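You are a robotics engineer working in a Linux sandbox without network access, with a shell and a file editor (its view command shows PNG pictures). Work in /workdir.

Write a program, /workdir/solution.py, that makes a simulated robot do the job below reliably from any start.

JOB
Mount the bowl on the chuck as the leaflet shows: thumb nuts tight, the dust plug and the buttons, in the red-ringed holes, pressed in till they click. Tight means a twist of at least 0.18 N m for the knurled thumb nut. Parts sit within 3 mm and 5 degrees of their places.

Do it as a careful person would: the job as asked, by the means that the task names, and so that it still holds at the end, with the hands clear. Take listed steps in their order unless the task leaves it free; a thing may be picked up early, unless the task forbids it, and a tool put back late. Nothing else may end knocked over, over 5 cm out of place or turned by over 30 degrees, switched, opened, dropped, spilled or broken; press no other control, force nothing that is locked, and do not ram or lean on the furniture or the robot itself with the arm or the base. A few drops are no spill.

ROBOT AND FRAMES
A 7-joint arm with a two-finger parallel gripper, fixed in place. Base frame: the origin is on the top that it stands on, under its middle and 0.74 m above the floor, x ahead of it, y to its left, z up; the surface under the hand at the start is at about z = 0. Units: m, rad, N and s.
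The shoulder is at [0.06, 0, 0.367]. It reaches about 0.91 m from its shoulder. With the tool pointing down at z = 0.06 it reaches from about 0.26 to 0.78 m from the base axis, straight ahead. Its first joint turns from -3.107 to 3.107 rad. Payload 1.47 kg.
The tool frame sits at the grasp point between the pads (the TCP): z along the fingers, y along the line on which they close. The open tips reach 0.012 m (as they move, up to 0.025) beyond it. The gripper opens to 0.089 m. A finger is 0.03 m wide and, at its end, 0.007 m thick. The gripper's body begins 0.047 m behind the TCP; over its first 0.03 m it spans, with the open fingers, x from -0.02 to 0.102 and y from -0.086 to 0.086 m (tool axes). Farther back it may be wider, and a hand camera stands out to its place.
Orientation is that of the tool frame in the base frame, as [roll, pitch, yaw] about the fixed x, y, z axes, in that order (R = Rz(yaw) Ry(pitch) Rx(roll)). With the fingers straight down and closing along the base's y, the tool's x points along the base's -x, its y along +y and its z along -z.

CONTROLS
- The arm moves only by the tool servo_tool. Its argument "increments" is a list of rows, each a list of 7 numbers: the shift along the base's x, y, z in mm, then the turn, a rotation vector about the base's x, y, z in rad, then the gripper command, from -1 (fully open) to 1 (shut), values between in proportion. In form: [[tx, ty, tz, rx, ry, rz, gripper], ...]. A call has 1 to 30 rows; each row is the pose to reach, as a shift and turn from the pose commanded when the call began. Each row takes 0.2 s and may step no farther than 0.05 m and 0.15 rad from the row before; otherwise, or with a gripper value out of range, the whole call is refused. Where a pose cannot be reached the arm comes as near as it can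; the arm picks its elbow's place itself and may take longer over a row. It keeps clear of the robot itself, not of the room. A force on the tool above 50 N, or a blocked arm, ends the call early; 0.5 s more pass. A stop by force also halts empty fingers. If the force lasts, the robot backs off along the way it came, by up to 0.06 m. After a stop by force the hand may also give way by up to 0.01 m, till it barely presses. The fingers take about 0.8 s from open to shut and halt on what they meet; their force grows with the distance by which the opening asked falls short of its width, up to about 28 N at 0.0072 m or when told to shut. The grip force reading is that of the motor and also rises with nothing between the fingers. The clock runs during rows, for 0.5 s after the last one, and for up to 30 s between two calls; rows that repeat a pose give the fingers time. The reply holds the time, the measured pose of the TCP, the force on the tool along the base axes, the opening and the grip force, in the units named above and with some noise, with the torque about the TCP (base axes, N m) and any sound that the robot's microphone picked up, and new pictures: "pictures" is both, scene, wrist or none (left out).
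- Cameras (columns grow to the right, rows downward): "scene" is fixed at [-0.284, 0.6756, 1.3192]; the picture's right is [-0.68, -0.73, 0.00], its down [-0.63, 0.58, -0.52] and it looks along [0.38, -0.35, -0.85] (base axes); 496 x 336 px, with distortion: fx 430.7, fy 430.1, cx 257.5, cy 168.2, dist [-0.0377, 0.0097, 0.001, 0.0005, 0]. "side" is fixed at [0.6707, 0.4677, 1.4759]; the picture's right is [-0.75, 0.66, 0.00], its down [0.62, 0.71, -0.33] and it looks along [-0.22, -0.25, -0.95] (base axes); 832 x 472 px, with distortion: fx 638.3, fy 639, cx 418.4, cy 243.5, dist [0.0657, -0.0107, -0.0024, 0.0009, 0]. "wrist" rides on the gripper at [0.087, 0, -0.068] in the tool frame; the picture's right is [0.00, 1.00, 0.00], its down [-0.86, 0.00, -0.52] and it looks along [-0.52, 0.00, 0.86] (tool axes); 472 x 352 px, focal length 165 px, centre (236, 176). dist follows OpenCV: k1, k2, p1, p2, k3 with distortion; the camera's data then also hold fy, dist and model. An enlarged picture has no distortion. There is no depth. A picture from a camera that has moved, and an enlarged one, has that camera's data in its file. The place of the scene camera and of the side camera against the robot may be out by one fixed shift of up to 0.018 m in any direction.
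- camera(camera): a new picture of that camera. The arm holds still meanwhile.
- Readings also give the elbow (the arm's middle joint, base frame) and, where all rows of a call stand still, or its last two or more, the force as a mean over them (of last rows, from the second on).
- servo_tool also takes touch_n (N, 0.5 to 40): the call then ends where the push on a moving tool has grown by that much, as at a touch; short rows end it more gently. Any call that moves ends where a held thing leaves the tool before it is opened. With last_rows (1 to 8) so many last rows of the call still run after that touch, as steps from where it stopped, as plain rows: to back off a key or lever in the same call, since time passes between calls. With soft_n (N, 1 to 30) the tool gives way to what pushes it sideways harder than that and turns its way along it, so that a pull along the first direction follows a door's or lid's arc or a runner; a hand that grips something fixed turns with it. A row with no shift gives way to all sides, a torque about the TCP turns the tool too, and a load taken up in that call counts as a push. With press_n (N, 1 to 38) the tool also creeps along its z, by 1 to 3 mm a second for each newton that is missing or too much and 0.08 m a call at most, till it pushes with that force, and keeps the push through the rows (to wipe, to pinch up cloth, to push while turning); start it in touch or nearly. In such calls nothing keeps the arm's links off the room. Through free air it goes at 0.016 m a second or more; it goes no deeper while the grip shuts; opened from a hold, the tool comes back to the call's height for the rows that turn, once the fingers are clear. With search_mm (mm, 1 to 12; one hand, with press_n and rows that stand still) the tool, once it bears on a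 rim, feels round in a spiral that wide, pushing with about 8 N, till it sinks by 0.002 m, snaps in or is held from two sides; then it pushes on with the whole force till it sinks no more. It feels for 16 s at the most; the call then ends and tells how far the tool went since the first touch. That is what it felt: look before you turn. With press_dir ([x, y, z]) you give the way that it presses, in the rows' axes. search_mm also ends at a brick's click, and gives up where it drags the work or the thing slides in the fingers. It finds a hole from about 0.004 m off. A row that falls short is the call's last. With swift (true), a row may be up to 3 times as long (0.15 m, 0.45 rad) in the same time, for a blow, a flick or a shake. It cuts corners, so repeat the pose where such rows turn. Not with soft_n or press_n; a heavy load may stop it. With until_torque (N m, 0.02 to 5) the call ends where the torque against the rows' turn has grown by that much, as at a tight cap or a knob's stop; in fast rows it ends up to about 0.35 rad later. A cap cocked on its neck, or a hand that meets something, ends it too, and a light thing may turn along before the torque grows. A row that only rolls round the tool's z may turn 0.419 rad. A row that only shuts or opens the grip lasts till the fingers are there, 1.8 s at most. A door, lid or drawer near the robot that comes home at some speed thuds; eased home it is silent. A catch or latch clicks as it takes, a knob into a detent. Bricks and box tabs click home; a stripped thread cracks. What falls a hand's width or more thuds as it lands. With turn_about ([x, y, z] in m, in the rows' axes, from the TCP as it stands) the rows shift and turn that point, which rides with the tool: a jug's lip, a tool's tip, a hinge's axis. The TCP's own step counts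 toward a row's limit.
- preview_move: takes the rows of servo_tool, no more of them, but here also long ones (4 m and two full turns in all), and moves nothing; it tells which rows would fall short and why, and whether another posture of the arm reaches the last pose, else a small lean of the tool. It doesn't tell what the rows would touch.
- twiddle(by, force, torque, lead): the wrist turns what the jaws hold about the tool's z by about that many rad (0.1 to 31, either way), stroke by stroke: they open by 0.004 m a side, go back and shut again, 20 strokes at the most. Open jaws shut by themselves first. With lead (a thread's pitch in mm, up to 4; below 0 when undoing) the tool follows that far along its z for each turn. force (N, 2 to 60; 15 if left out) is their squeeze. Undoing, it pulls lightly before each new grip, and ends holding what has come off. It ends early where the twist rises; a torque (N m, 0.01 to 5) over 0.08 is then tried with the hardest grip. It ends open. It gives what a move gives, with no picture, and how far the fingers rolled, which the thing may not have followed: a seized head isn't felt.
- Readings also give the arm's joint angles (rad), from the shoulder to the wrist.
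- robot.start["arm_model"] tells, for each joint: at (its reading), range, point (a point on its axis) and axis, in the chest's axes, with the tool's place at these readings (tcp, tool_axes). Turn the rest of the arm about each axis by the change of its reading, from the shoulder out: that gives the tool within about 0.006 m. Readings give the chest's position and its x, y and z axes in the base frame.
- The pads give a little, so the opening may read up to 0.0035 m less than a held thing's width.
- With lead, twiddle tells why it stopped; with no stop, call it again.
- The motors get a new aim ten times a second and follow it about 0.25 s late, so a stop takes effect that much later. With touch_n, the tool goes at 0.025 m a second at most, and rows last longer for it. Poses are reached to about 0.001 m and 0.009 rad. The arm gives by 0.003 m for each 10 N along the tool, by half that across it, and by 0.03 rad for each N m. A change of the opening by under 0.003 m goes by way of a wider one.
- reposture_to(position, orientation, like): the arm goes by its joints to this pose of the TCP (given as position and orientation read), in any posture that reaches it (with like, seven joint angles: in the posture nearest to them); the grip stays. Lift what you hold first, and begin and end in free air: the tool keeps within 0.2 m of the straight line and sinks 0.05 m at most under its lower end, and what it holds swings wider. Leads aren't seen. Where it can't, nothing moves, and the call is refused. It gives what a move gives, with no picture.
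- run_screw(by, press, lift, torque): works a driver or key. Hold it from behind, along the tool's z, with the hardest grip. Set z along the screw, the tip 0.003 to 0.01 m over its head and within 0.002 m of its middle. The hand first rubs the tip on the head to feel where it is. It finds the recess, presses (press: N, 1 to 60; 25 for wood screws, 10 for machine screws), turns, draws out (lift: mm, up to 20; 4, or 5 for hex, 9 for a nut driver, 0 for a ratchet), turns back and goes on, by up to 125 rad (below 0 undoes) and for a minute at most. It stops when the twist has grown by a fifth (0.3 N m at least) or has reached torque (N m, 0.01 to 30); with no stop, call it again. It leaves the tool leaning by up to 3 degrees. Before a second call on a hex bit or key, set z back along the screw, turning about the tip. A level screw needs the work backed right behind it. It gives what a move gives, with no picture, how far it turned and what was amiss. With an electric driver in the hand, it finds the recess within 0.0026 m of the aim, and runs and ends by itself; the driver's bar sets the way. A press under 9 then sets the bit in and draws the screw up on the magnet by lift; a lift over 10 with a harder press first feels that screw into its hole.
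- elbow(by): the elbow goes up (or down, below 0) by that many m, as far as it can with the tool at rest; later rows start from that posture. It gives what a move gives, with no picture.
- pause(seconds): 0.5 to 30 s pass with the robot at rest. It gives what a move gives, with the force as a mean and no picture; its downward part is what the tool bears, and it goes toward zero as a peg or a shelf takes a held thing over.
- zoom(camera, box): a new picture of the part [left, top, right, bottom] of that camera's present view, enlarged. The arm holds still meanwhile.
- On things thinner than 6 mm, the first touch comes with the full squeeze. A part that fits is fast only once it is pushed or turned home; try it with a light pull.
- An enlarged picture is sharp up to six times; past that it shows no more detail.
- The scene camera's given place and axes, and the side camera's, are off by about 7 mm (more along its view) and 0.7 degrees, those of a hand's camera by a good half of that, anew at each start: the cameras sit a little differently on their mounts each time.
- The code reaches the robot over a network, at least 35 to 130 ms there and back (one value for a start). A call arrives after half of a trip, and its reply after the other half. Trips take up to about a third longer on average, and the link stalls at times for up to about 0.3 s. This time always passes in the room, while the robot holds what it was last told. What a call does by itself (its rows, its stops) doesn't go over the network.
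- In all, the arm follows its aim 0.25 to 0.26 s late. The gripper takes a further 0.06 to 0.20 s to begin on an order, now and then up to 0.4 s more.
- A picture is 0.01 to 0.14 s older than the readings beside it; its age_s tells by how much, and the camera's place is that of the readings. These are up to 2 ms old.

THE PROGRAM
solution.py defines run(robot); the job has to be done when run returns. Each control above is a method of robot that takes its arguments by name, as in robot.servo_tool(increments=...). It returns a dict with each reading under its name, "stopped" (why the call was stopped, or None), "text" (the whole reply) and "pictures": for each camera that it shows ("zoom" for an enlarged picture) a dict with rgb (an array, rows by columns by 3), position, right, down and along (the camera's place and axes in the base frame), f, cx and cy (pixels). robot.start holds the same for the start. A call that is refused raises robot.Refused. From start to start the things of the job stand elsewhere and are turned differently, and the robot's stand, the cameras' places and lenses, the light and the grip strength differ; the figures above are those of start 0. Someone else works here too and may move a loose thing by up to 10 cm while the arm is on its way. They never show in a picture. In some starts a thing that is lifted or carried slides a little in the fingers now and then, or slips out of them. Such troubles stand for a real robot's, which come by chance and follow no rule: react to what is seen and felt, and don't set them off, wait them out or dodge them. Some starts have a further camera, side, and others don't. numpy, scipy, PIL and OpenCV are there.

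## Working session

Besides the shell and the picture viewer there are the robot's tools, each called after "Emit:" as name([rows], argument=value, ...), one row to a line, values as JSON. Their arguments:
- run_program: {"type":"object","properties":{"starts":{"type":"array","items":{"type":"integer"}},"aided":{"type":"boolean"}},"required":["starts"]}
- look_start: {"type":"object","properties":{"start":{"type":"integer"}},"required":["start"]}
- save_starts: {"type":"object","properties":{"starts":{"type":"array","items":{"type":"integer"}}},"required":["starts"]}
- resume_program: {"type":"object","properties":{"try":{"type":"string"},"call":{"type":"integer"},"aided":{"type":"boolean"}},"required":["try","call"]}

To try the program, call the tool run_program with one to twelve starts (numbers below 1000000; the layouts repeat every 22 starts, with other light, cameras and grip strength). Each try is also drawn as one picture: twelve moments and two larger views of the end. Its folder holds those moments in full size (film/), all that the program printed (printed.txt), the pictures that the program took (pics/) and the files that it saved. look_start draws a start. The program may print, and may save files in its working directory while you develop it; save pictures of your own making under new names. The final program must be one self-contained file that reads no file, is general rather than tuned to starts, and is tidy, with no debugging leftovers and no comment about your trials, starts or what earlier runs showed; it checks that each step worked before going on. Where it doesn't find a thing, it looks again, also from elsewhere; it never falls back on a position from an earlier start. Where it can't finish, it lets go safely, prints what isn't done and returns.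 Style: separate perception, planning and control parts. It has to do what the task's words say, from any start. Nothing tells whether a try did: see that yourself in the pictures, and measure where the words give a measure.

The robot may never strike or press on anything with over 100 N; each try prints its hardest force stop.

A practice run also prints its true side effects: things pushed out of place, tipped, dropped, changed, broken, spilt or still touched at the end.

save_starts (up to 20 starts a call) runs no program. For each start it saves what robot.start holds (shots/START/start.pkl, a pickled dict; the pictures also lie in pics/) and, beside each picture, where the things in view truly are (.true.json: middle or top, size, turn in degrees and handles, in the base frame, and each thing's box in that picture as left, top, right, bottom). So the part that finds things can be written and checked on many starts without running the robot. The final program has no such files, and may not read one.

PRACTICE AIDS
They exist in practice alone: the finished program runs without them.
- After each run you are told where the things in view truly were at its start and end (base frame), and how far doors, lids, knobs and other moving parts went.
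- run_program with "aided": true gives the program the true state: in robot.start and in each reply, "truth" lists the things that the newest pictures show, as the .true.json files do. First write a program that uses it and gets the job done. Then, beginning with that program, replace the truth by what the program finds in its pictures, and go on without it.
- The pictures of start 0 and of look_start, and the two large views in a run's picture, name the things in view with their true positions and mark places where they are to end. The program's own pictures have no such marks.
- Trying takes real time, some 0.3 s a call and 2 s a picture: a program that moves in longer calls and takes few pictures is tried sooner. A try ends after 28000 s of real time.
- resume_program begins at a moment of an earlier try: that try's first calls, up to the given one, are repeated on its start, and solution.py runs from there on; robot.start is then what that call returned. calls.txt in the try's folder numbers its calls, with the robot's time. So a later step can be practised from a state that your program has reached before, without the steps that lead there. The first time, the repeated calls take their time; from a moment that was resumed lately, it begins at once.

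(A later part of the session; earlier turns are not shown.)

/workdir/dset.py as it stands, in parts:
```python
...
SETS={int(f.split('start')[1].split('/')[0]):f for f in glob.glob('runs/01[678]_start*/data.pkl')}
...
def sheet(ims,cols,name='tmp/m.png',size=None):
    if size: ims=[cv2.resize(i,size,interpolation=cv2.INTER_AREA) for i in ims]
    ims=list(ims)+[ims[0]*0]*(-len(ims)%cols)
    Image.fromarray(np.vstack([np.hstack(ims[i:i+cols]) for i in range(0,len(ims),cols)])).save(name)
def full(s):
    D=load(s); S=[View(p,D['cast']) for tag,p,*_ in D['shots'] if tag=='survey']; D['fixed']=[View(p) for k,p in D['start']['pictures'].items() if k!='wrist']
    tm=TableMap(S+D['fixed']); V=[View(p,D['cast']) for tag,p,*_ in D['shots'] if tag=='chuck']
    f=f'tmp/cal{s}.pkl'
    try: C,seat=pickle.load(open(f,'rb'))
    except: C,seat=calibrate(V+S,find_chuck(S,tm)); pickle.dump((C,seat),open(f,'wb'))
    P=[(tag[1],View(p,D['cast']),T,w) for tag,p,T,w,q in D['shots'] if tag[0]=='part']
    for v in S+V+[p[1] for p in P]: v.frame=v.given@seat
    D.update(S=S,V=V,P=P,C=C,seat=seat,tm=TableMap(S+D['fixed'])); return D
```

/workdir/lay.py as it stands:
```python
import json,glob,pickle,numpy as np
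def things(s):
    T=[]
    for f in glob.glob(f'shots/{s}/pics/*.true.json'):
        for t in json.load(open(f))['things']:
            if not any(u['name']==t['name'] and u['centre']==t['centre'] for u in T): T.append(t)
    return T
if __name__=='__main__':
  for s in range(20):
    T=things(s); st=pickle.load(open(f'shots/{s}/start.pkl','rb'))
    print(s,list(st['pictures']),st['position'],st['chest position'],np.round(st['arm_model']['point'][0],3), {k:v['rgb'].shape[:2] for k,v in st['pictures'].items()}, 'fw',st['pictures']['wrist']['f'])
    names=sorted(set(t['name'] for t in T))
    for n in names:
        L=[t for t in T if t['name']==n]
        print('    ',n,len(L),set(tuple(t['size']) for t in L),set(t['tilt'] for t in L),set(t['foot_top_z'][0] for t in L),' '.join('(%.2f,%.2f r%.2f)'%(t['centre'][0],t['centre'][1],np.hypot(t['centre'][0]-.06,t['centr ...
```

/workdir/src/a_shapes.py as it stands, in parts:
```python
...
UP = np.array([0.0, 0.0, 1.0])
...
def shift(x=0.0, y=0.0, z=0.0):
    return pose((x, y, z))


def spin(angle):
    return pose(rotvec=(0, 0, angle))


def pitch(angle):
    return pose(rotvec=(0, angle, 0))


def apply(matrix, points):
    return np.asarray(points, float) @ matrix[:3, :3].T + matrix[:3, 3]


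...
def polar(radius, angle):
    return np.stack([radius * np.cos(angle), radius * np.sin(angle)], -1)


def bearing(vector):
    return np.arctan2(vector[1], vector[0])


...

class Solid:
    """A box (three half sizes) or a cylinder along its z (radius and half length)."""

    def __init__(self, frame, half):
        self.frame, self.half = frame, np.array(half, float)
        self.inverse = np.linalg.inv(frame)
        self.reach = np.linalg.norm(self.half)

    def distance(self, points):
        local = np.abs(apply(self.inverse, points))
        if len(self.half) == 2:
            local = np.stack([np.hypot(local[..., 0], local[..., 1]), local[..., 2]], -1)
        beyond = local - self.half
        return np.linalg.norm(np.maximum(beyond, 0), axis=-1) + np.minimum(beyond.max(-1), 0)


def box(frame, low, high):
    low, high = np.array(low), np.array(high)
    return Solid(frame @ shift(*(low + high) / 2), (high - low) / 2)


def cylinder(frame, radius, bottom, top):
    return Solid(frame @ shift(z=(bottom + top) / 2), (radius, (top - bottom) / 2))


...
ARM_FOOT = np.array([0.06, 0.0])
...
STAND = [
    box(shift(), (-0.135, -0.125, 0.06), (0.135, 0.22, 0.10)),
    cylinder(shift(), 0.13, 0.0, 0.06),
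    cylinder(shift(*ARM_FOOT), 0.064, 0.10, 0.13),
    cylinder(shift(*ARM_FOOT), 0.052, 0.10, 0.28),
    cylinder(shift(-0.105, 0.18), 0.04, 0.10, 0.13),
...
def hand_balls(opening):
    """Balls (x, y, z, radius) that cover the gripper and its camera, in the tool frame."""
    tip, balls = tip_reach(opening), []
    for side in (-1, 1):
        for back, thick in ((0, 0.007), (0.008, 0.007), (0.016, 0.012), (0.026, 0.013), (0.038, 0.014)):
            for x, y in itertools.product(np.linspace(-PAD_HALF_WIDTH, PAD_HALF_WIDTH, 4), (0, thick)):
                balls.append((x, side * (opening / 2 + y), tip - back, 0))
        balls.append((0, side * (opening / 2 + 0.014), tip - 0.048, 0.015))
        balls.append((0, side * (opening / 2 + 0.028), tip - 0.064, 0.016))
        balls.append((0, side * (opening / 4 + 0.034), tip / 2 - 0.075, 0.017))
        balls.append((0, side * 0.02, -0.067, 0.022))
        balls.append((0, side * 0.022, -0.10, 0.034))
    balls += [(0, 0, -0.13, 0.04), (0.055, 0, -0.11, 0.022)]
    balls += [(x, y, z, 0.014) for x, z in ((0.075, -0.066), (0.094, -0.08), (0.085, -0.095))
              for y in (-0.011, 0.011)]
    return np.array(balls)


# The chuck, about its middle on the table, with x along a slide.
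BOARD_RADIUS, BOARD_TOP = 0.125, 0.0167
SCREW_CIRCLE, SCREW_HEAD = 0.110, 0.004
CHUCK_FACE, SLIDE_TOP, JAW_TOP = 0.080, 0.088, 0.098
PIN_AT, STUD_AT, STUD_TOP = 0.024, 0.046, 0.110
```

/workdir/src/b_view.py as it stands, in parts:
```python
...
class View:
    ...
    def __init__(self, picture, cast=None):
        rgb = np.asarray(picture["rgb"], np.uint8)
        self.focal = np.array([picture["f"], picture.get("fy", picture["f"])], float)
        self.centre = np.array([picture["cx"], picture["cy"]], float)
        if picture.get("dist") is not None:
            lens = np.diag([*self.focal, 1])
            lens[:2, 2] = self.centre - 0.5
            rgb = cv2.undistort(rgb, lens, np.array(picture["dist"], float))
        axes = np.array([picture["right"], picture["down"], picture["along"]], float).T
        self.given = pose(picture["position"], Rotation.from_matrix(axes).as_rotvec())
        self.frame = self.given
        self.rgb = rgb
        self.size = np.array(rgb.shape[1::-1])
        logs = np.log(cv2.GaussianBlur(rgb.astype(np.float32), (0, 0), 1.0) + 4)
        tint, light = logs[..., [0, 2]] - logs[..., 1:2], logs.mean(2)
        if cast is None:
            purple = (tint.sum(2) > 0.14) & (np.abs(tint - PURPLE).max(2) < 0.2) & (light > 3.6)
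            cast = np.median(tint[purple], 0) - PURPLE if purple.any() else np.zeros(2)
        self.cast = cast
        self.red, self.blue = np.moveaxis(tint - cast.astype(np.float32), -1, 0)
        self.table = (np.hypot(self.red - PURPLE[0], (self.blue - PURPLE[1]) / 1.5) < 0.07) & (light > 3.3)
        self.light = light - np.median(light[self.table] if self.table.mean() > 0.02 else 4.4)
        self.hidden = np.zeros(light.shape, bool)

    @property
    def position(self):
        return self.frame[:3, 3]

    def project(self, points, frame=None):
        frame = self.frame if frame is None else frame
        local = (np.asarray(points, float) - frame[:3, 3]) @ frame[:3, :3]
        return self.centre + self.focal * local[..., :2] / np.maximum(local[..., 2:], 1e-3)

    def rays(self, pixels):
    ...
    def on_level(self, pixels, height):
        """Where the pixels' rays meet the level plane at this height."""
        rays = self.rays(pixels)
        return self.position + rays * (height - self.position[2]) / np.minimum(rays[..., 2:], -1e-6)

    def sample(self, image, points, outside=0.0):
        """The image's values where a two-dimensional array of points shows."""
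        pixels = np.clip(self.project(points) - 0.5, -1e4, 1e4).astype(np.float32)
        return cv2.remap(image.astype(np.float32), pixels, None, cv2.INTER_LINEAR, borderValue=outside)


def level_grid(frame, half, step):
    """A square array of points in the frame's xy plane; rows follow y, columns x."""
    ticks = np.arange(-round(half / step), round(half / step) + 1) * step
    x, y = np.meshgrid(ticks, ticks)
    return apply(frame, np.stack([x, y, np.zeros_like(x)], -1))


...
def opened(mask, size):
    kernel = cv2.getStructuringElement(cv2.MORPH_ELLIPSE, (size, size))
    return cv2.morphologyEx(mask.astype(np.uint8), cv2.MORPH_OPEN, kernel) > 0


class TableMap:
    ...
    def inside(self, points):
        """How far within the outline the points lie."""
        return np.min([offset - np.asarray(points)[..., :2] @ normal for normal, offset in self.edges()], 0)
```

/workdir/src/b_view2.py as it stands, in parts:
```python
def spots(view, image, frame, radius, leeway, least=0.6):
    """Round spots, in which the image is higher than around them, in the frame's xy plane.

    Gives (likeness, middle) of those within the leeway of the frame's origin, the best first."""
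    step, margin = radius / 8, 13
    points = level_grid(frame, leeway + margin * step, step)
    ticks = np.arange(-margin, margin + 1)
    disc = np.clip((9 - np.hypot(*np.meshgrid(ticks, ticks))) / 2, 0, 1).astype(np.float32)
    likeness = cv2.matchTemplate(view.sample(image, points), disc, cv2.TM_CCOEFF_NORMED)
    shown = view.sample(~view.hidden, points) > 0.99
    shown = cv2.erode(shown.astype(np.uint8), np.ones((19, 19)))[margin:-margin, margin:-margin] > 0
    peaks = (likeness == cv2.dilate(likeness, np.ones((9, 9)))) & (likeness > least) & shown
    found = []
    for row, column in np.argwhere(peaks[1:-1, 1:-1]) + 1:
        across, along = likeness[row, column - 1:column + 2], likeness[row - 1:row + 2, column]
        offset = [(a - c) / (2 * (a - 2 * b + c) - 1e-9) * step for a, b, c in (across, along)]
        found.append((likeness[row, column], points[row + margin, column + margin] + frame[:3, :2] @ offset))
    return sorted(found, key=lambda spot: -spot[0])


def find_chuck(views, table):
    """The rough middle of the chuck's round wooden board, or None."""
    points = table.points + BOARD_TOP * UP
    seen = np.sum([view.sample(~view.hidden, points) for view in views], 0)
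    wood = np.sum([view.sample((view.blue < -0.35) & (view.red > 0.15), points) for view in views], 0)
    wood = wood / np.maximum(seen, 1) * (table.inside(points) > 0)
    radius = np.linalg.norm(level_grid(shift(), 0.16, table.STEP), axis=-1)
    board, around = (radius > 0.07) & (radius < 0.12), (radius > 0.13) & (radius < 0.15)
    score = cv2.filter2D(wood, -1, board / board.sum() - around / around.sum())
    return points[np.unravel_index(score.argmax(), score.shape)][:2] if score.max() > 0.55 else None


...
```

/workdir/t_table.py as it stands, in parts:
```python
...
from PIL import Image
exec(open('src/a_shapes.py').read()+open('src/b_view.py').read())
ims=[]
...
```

```bash
cd /workdir && python - <<'EOF'
s=open('src/a_shapes.py').read()
s=s.replace('''        self.reach = np.linalg.norm(self.half)
''','')
s=s.replace('''        return np.linalg.norm(np.maximum(beyond, 0), axis=-1) + np.minimum(beyond.max(-1), 0)
''','''        return np.linalg.norm(np.maximum(beyond, 0), axis=-1) + np.minimum(beyond.max(-1), 0)

    def outline(self):
        """Points whose convex hull is the solid, close enough together to be clipped."""
        if len(self.half) == 2:
            heights = np.linspace(-self.half[1], self.half[1], int(self.half[1] / 0.02) + 2)
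            return apply(self.frame, lathe(*[(self.half[0], z) for z in heights]))
        ticks = [np.linspace(-half, half, int(half / 0.02) + 2) for half in self.half]
        return apply(self.frame, list(itertools.product(*ticks)))
''')
s=s.replace('''class Solid:''','''def lathe(*profile):
    """Points on the circles of a turned shape, given as (radius, z) pairs."""
    angles = np.linspace(0, 2 * np.pi, 32, endpoint=False)
    return np.vstack([np.c_[polar(radius, angles), np.full(32, z)] for radius, z in profile])


def prism(corners, height):
    return np.array([(x, y, z) for x, y in corners for z in (0, height)])


class Solid:''')
s=s.replace("cylinder(shift(), 0.13, 0.0, 0.06)","cylinder(shift(), 0.125, 0.0, 0.06)")
s+='''

def chuck_solids(frame):
    """The chuck without any of the loose parts."""
    solids = [cylinder(frame, BOARD_RADIUS, 0, BOARD_TOP), cylinder(frame, 0.058, 0, CHUCK_FACE)]
    for quarter in range(4):
        slide = frame @ spin(quarter * np.pi / 2)
        solids += [box(slide, (0.017, -0.011, 0.07), (0.063, 0.011, SLIDE_TOP)),
                   cylinder(slide @ shift(STUD_AT), 0.004, SLIDE_TOP, STUD_TOP),
                   cylinder(slide @ shift(0.108), 0.011, 0, SLIDE_TOP)]
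    return solids


LEAFLET_WIDTH = 0.45


def leaflet_solids(frame):
    """The tent card; its frame lies in the middle of the front foot, with x leading into it."""
    half = LEAFLET_WIDTH / 2 + 0.01
    return [box(frame @ pitch(0.55), (0, -half, 0), (0.06, half, 0.32)),
            box(frame, (0.11, -half, 0), (0.22, half, 0.17))]


@dataclass(eq=False)
class Kind:
    """A sort of loose thing. Its frame has z up as it is to be mounted, and z = 0 at its foot."""

    name: str
    count: int
    surface: str
    pieces: list                  # convex sets of points
    width: float = 0.0            # between the fingers
    tips_at: float = 0.0          # height of the fingertips in the grasp
    is_round: bool = True
    topples: bool = False

    @property
    def height(self):
        return max(piece[:, 2].max() for piece in self.pieces)

    @property
    def radius(self):
        return max(np.linalg.norm(piece[:, :2], axis=1).max() for piece in self.pieces)

    def rest(self, stance):
        """Its pose over the spot where it rests; lying, its top points along x."""
        if stance == "upright":
            return shift()
        if stance == "inverted":
            return shift(z=self.height) @ pitch(np.pi)
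        return shift(z=self.radius) @ pitch(np.pi / 2) @ shift(z=-self.pieces[-1][:, 2].mean())

    def solids(self, frame):
        if self.is_round:
            return [cylinder(frame, piece[:, 0].max(), piece[:, 2].min(), piece[:, 2].max())
                    for piece in self.pieces]
        return [box(frame, piece.min(0), piece.max(0)) for piece in self.pieces]


# A jaw's frame lies at the middle of its outline, with x from the tongue outward.
JAW_AT = 0.069
JAW_HOLES = np.r_[[(PIN_AT, 0), (STUD_AT, 0)],
                  [polar(radius, side * np.pi / 8) for radius in (0.0895, 0.0735, 0.1055) for side in (-1, 1)]]
JAW_HOLES = np.c_[JAW_HOLES - (JAW_AT, 0), np.full(8, 0.010)]
RED_HOLES = JAW_HOLES[2:4]
JAW_TONGUE = np.array([(0.016, -0.011), (0.02, -0.015), (0.06, -0.015), (0.06, 0.015), (0.02, 0.015), (0.016, 0.011)])
JAW_PLATE = np.r_[[(0.06, 0.0436), (0.06, -0.0436)], polar(0.122, np.radians(np.arange(-36, 37, 9)))]

PLUG = Kind("dust plug", 1, "red", width=0.025, tips_at=0.025, topples=True, pieces=[
    lathe((0.0075, 0), (0.0088, 0.002), (0.0088, 0.012)), lathe((0.0125, 0.012), (0.0125, 0.040))])
JAW = Kind("jaw", 4, "steel", width=0.030, tips_at=0.002, is_round=False, pieces=[
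    prism(JAW_TONGUE - (JAW_AT, 0), 0.010), prism(JAW_PLATE - (JAW_AT, 0), 0.010)])
NUT = Kind("thumb nut", 4, "brass", width=0.026, tips_at=0.005, topples=True, pieces=[
    lathe((0.013, 0), (0.013, 0.018))])
BUTTON = Kind("button", 8, "black", width=0.0185, tips_at=0.0135, topples=True, pieces=[
    lathe((0.002, 0), (0.003, 0.001), (0.003, 0.009)),
    lathe((0.0086, 0.009), (0.0088, 0.012), (0.0095, 0.0265), (0.008, 0.029))])
BOWL = Kind("bowl", 1, "cherry", width=0.050, tips_at=0.061, pieces=[
    lathe((0.078, 0), (0.0772, 0.015), (0.0705, 0.03)), lathe((0.0705, 0.03), (0.055, 0.046)),
    lathe((0.055, 0.046), (0.025, 0.059)), lathe((0.025, 0.059), (0.025, 0.070))])
PEG_BOARD = Kind("peg board", 1, "wood", is_round=False, pieces=[
    prism(itertools.product((-0.128, 0.128), (-0.048, 0.048)), 0.018)])
KINDS = (PLUG, JAW, NUT, BUTTON, BOWL, PEG_BOARD)


@dataclass(eq=False)
class Thing:
    """A loose thing as last seen: the spot where it rests, and how."""

    kind: Kind
    spot: np.ndarray
    stance: str = "upright"
    blur: float = 1.0             # size of a pixel at the thing, in the picture that placed it
    failures: int = 0

    @property
    def frame(self):
        return self.spot @ self.kind.rest(self.stance)

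    @property
    def middle(self):
        return apply(self.frame, (0, 0, self.kind.height / 2))

    def pieces(self):
        return [apply(self.frame, piece) for piece in self.kind.pieces]

    def solids(self):
        return self.kind.solids(self.frame)
'''
open('src/a_shapes.py','w').write(s)

s=open('src/b_view.py').read()
i=s.index("        self.red, self.blue = np.moveaxis"); j=s.index("    @property\n    def position")
s=s[:i]+'''        red, blue = np.moveaxis(tint - cast.astype(np.float32), -1, 0)
        purplish = red + 0.5 * blue > 0.085
        self.table = purplish & (blue > -0.1) & (red > 0.05) & (red < 0.36)
        self.light = light - np.median(light[self.table] if self.table.mean() > 0.02 else 4.4)
        grey = ~purplish & (blue > -0.27) & (red > -0.12)
        yellow, brass = (blue < -0.33) & (red < 0.3 - 0.6 * blue), red < -0.36 * blue
        self.surfaces = {
            "black": grey & (self.light < -0.28),
            "steel": grey & (self.light > -0.28),
            "red": (red > 0.5) & ~yellow,
            "brass": yellow & brass,
            "wood": yellow & ~brass & (red < 0.4),
            "cherry": yellow & ~brass & (red > 0.37),
        }
        self.red, self.blue = red, blue
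        self.hidden = np.zeros(light.shape, bool)

'''+s[j:]
s=s.replace('''    def sample(self''','''    def depth(self, points):
        return (points - self.position) @ self.frame[:3, 2]

    def pixel_size(self, point):
        """The width of a pixel at this point."""
        return self.depth(point) / self.focal[0]

    def shows(self, point, border=0.0):
        pixel = self.project(point)
        return self.depth(point) > 0.02 and (pixel > border).all() and (pixel < self.size - border).all()

    def silhouette(self, pieces):
        """The mask of pixels that these convex sets of points cover."""
        outlines = [self.project(piece[self.depth(piece) > 0.015]) - 0.5 for piece in pieces]
        return fill(self.table.shape, outlines) > 0.5

    def sample(self''')
s=s.replace('''def level_grid(''','''def fill(shape, outlines):
    """A picture that is 1 within the convex hulls of the given sets of pixels, else 0."""
    canvas = np.zeros(shape, np.uint8)
    for outline in outlines:
        if len(outline) > 2:
            hull = cv2.convexHull(np.round(np.clip(outline, -2e4, 2e4) * 16).astype(np.int32))
            cv2.fillConvexPoly(canvas, hull, 1, cv2.LINE_8, 4)
    return canvas.astype(np.float32)


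def peak_offset(scores, row, column):
    """The fraction of a cell, as (columns, rows), by which the scores' true peak lies off this cell."""
    around = np.pad(scores, 1, "reflect")[row:row + 3, column:column + 3]
    return np.array([(a - c) / (2 * (a - 2 * b + c) - 1e-9) for a, b, c in (around[1], around[:, 1])])


def level_grid(''')
open('src/b_view.py','w').write(s)

s=open('src/b_view2.py').read()
i=s.index("        across, along = likeness[row"); j=s.index("        found.append(")
s=s[:i]+"        offset = peak_offset(likeness, row, column) * step\n"+s[j:]
s=s.replace("view.sample((view.blue < -0.35) & (view.red > 0.15), points)",'view.sample(view.surfaces["wood"], points)')
s+='''

def find_leaflet(views, table):
    """The frame of the leaflet's front foot, or None: paper that hides the table, with bare table round it."""
    paper = np.any([view.sample(view.surfaces["steel"] & ~view.hidden, table.points) > 0.5 for view in views], 0)
    on_table = table.inside(table.points) > 0
    evidence = np.where(table.bare, -1.0, np.where(paper, 1.0, 0.5) * on_table).astype(np.float32)
    grid, best = level_grid(shift(), 0.28, table.STEP), (0.6, None)
    for heading in np.radians(np.arange(0, 360, 2)):
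        depth, across, _ = np.moveaxis(np.abs(apply(spin(-heading) @ shift(*-polar(0.08, heading)), grid)), -1, 0)
        front = apply(spin(-heading), grid)[..., 0] < 0.08
        card = (depth < 0.08) & (across < LEAFLET_WIDTH / 2 - 0.005)
        around = (depth < 0.1) & (across < LEAFLET_WIDTH / 2 + 0.015) & front & ~card
        score = cv2.filter2D(evidence, -1, 0.7 * card / card.sum() - 0.3 * around / around.sum())
        score[(table.points[..., :2] - ARM_FOOT) @ polar(1, heading) < 0.3] = -1
        if score.max() > best[0]:
            best = score.max(), shift(*table.points[np.unravel_index(score.argmax(), score.shape)]) @ spin(heading)
    return best[1]


def fit_silhouette(views, guess, stances, leeway, step):
    """Fits a thing's outline to the views, trying each (stance, heading) near the guess.

    Gives the best Thing and its match: 1 where all that it covers has its colour, -1 on bare table."""
    kind = guess.kind
    centre = guess.spot[:3, 3] + UP * min(kind.height, 0.03) / 2
    half = np.hypot(kind.radius, kind.height / 2) + 0.7 * kind.height
    points = level_grid(shift(*centre), half + leeway, step)
    size, maps = 2 * round(half / step) + 1, []
    for view in views:
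        weights = (1.0 * view.surfaces[kind.surface] - view.table) * ~view.hidden
        maps.append(view.sample(weights, points))
    best = (-np.inf,)
    for stance, heading in stances:
        trial = Thing(kind, shift(*guess.spot[:3, 3]) @ spin(heading), stance)
        shadows = [fill((size, size), [(view.on_level(view.project(piece), centre[2]) - centre)[:, :2] / step
                                       + size // 2 for piece in trial.pieces()]) for view in views]
        score = sum(cv2.matchTemplate(weights, shadow, cv2.TM_CCORR) for weights, shadow in zip(maps, shadows))
        score = cv2.GaussianBlur(score, (0, 0), 1.0)
        if score.max() > best[0]:
            row, column = np.unravel_index(score.argmax(), score.shape)
            moved = ((column, row) + peak_offset(score, row, column) - (len(score) - 1) / 2) * step
            trial.spot = shift(*moved) @ trial.spot
            best = score.max(), trial, score.max() / sum(shadow.sum() for shadow in shadows)
    return best[1:]


def measure(views, guess, leeway, fine=True):
    """Finds the place and the stance of a thing near the guess; gives a Thing and its match."""
    kind = guess.kind
    circle = np.radians(np.arange(0, 360, 10))
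    if not kind.is_round:
        stances = [("upright", heading) for heading in circle]
    else:
        stances = [("upright", 0.0)]
        if kind.topples:
            stances += [("lying", heading) for heading in circle[::2]] + [("inverted", 0.0)] * (kind is not NUT)
    step = kind.radius / 25
    thing, match = fit_silhouette(views, guess, stances, leeway, step)
    for spread in (0.17, 0.04) if fine else (0.09,):
        turns = [0] if kind.is_round and thing.stance != "lying" else np.linspace(-spread, spread, 7)
        stances = [(thing.stance, bearing(thing.spot[:, 0]) + turn) for turn in turns]
        thing, match = fit_silhouette(views, thing, stances, 6 * step, min(step / 2, 0.0005) if fine else step)
    thing.blur = min(view.pixel_size(thing.middle) for view in views)
    return thing, match


def detect(view, table, masked):
    """The loose things that a view shows on the table, outside the masked pixels."""
    things = []
    for kind in KINDS:
        mask = view.surfaces[kind.surface]
        if kind is BUTTON:
            mask = mask | view.surfaces["steel"]
        mask = opened(mask & ~masked, 3)
        count, labels, stats, centres = cv2.connectedComponentsWithStats(mask.astype(np.uint8))
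        for label in range(1, count):
            area, pixel = stats[label, cv2.CC_STAT_AREA], centres[label] + 0.5
            point = view.on_level(pixel, kind.height / 2)
            if area < 12 or table.inside(point) < 0.005 or not 0.3 < area / disc_area(view, point, kind) < 4:
                continue
            thing = Thing(kind, shift(*point[:2]), blur=view.pixel_size(point))
            expected, blob = view.silhouette(thing.pieces()).sum(), labels == label
            rim = cv2.dilate(blob.astype(np.uint8), np.ones((9, 9))) > cv2.dilate(blob.astype(np.uint8), np.ones((5, 5)))
            if not (0.4 if kind.topples else 0.6) < area / expected < 2.2 or view.table[rim].mean() < 0.35:
                continue
            if kind is BUTTON and np.median(view.light[blob]) > -0.2:
                continue
            if not view.shows(point, 0.8 * kind.radius / thing.blur):
                continue
            if not kind.topples:
                thing, match = measure([view], thing, 0.04, fine=False)
                if match < 0.62:
                    continue
            things.append(thing)
    return things


def disc_area(view, point, kind):
    return np.pi * (0.8 * kind.radius / view.pixel_size(point)) ** 2
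'''
open('src/b_view2.py','w').write(s)
EOF
cat > t2.py <<'EOF'
from dset import *
import lay
NM={'bowl jaw':'jaw','knurled thumb nut':'thumb nut','red dust plug':'dust plug','rubber button':'button','upturned cherry bowl':'bowl','peg board':'peg board'}
ims=[]
for s in sorted(SETS):
    t0=time.time(); D=full(s); S=D['S']; tm=D['tm']
    for v in S+D['V']: v.hidden=v.silhouette([x.outline() for x in STAND])
    t1=time.time(); L=find_leaflet(S,tm); t2=time.time(); fixed=chuck_solids(D['C'])+leaflet_solids(L); found=[]
    for v in S+D['V']:
        for t in detect(v,tm,v.hidden|v.silhouette([x.outline() for x in fixed])):
            m=[u for u in found if u.kind is t.kind and np.linalg.norm(u.spot[:2,3]-t.spot[:2,3])<max(.02,t.kind.radius*.7)]
            if m:
                m[0].failures+=1
                if t.blur<m[0].blur: m[0].spot,m[0].blur=t.spot,t.blur
            else: t.failures=1; found.append(t)
    T=lay.things(s); errs=[]; miss=[]
    for t in T:
        d=[np.linalg.norm(u.spot[:2,3]-t['centre'][:2]) for u in found if u.kind.name==NM[t['name']]]+[9]
        if min(d)>.02: miss.append((t['name'],t['centre']))
        else: errs.append(min(d))
    print(s,'leaf',L[:2,3],round(bearing(L[:,0]),3),[sum(u.kind is k for u in found) for k in KINDS],'err max %.1f'%(max(errs)*1e3),'once',[(u.kind.name,u.spot[:2,3].round(2)) for u in found if u.failures==1],'MISS',miss,'t %.1f %.1f %.1f'%(t1-t0,t2-t1,time.time()-t2))
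    im=np.where(tm.bare[...,None],np.uint8([120,90,130]),np.uint8(0)); px=lambda p:((np.array(p)[...,:2]-[-.8,-1])/.005*16).astype(np.int32)
    for u in found:
        for p in u.pieces(): cv2.polylines(im,[cv2.convexHull(px(p))],True,{'red':(255,0,0),'steel':(255,255,255),'brass':(255,255,0),'black':(0,255,0),'cherry':(255,128,0),'wood':(200,160,100)}[u.kind.surface],1,8,4)
    for x in fixed+STAND: cv2.polylines(im,[cv2.convexHull(px(x.outline()))],True,(0,150,255),1,8,4)
    ims.append(im[30:-20,50:])
sheet(ims,4,size=(440,440))
EOF
python t2.py
```

```text
0 leaf [0.555 0.33 ] 0.0 [1, 4, 4, 20, 1, 1] err max 8.6 once [('button', array([ 0.28, -0.08])), ('button', array([ 0.68, -0.07])), ('bowl', array([ 0.5 , -0.31])), ('button', array([0.19, 0.19])), ('button', array([0.52, 0.43])), ('button', array([ 0.03, -0.19])), ('button', array([0.11, 0.24])), ('button', array([0.03, 0.62])), ('button', array([ 0.16, -0.15])), ('button', array([ 0.37, -0.19])), ('button', array([0.59, 0.06])), ('button', array([ 0.51, -0.11])), ('button', array([0.53, 0.2 ]))] MISS [] t 0.7 1.8 0.5
1 leaf [0.575 0.105] 0.0 [1, 4, 4, 10, 1, 1] err max 5.7 once [('button', array([ 0.15, -0.01])), ('peg board', array([ 0.24, -0.38])), ('thumb nut', array([ 0.63, -0.31])), ('button', array([ 0.56, -0.28])), ('button', array([ 0.02, -0.19])), ('jaw', array([0.49, 0.36]))] MISS [] t 0.7 1.7 0.5
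2 leaf [0.515 0.06 ] -0.035 [1, 4, 4, 10, 1, 1] err max 6.8 once [('button', array([ 0.22, -0.67])), ('peg board', array([ 0.19, -0.48])), ('bowl', array([ 0.39, -0.52])), ('thumb nut', array([ 0.59, -0.43])), ('button', array([ 0.02, -0.19])), ('jaw', array([0.4 , 0.31])), ('button', array([-0.06, -0.26]))] MISS [] t 0.9 2.4 0.7
4 leaf [0.585 0.28 ] 0.0 [1, 4, 4, 11, 1, 1] err max 7.7 once [('button', array([ 0.15, -0.03])), ('button', array([ 0.03, -0.19])), ('button', array([-0.07, -0.26]))] MISS [] t 0.9 2.8 0.9
5 leaf [0.565 0.125] 0.035 [1, 4, 4, 9, 1, 1] err max 5.7 once [('peg board', array([ 0.24, -0.32])), ('button', array([ 0.03, -0.18])), ('jaw', array([0.38, 0.38]))] MISS [] t 1.0 1.9 0.8
6 leaf [0.56 0.3 ] 0.07 [1, 4, 4, 10, 1, 1] err max 7.2 once [('button', array([ 0.03, -0.19])), ('jaw', array([0.39, 0.38])), ('jaw', array([0.18, 0.54])), ('button', array([-0.07, -0.26]))] MISS [] t 0.6 1.7 0.5
7 leaf [0.545 0.33 ] 0.0 [1, 4, 4, 8, 1, 1] err max 10.4 once [('bowl', array([ 0.56, -0.33])), ('jaw', array([0.46, 0.56]))] MISS [] t 0.6 1.9 0.6
10 leaf [0.065 0.58 ] 1.571 [1, 2, 4, 8, 1, 1] err max 8.5 once [('peg board', array([0.56, 0.26])), ('bowl', array([0.53, 0.51])), ('jaw', array([-0.  ,  0.48]))] MISS [('bowl jaw', [-0.239, 0.184, 0.005]), ('bowl jaw', [-0.238, 0.437, 0.005])] t 0.4 1.8 0.2
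12 leaf [0.22 0.59] 0.733 [1, 3, 4, 10, 1, 0] err max 10.1 once [('bowl', array([ 0.66, -0.03])), ('jaw', array([0.08, 0.61])), ('button', array([ 0.14, -0.14])), ('button', array([0.55, 0.01]))] MISS [] t 0.6 2.2 0.4
14 leaf [0.11  0.555] 1.606 [1, 4, 4, 8, 0, 1] err max 9.2 once [('button', array([0.85, 0.2 ])), ('peg board', array([0.63, 0.24])), ('dust plug', array([0.46, 0.63])), ('thumb nut', array([0.66, 0.38])), ('jaw', array([-0.03,  0.47]))] MISS [('upturned cherry bowl', [0.7, 0.545, 0.035])] t 0.5 1.7 0.4
16 leaf [0.51 0.18] 0.0 [1, 4, 4, 10, 1, 1] err max 8.2 once [('thumb nut', array([ 0.58, -0.31])), ('jaw', array([0.39, 0.38])), ('button', array([-0.07, -0.26])), ('button', array([ 0.03, -0.2 ]))] MISS [] t 0.8 1.8 0.7
```

View /workdir/tmp/m.png

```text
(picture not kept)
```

```bash
cd /workdir && python - <<'EOF'
s=open('src/a_shapes.py').read()
s=s.replace('''    return np.array(balls)
''','''    return np.array(balls)


def hand_pieces(opening):
    """Convex sets of points that cover what the hand camera sees of the gripper."""
    balls, cube = hand_balls(opening), np.array(list(itertools.product((-1, 1), repeat=3)))
    corners = balls[:, None, :3] + np.maximum(0.85 * balls[:, None, 3:], 0.0015) * cube
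    fingers = [corners[(balls[:, 3] == 0) & (side * balls[:, 1] > 0)].reshape(-1, 3) for side in (-1, 1)]
    return fingers + list(corners[(balls[:, 3] > 0) & (balls[:, 0] == 0)])
''',1)
open('src/a_shapes.py','w').write(s)
s=open('dset.py').read()
s=s.replace("    D.update(S=S,","""    for v,(tag,p,T,w,q) in zip(S+V+[p[1] for p in P],D['shots']): v.hidden=v.silhouette([x.outline() for x in STAND]+[apply(T,x) for x in hand_pieces(w)])
    D.update(S=S,""")
open('dset.py','w').write(s)
s=open('t2.py').read()
s=s.replace("    for v in S+D['V']: v.hidden=v.silhouette([x.outline() for x in STAND])\n","")
s=s.replace("else: t.failures=1; found.append(t)","else: t.failures=1; t.view=v; found.append(t)")
s=s[:s.index("    im=np.where(tm.bare")]+'''    for u in found:
        if u.kind is BUTTON and u.failures==1:
            c=u.view.project(u.middle); im=cv2.resize(cv2.getRectSubPix(u.view.rgb,(60,60),tuple(map(float,c))),(180,180),interpolation=0); cv2.putText(im,'%d %.2f %.2f'%(s,*u.spot[:2,3]),(2,12),0,.45,(255,255,0)); ims.append(im)
sheet(ims,9)
'''
s=s.replace("'once',[(u.kind.name,u.spot[:2,3].round(2)) for u in found if u.failures==1],","")
open('t2.py','w').write(s)
EOF
python t2.py
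```

```text
0 leaf [0.555 0.33 ] 0.0 [1, 4, 4, 9, 1, 1] err max 8.6 MISS [] t 0.9 1.9 0.5
1 leaf [0.575 0.105] 0.0 [1, 4, 4, 10, 1, 1] err max 5.7 MISS [] t 0.8 1.8 0.5
2 leaf [0.515 0.06 ] -0.035 [1, 4, 4, 10, 1, 1] err max 6.8 MISS [] t 0.7 2.1 0.7
4 leaf [0.585 0.28 ] 0.0 [1, 4, 4, 11, 1, 1] err max 7.7 MISS [] t 0.8 2.1 0.7
5 leaf [0.565 0.125] 0.035 [1, 4, 4, 9, 1, 1] err max 5.7 MISS [] t 0.9 2.4 0.9
6 leaf [0.56 0.3 ] 0.07 [1, 4, 4, 10, 1, 1] err max 7.2 MISS [] t 0.8 2.0 0.6
7 leaf [0.545 0.33 ] 0.0 [1, 4, 4, 8, 1, 1] err max 10.4 MISS [] t 0.7 2.5 0.9
10 leaf [0.065 0.58 ] 1.571 [1, 2, 4, 8, 1, 1] err max 8.5 MISS [('bowl jaw', [-0.239, 0.184, 0.005]), ('bowl jaw', [-0.238, 0.437, 0.005])] t 0.6 2.6 0.4
12 leaf [0.22 0.59] 0.733 [1, 3, 4, 8, 1, 0] err max 6.0 MISS [] t 0.9 2.8 0.7
14 leaf [0.11  0.555] 1.606 [1, 4, 4, 8, 0, 1] err max 9.2 MISS [('upturned cherry bowl', [0.7, 0.545, 0.035])] t 0.8 2.6 0.7
16 leaf [0.51 0.18] 0.0 [1, 4, 4, 10, 1, 1] err max 8.2 MISS [] t 1.0 2.7 1.1
```

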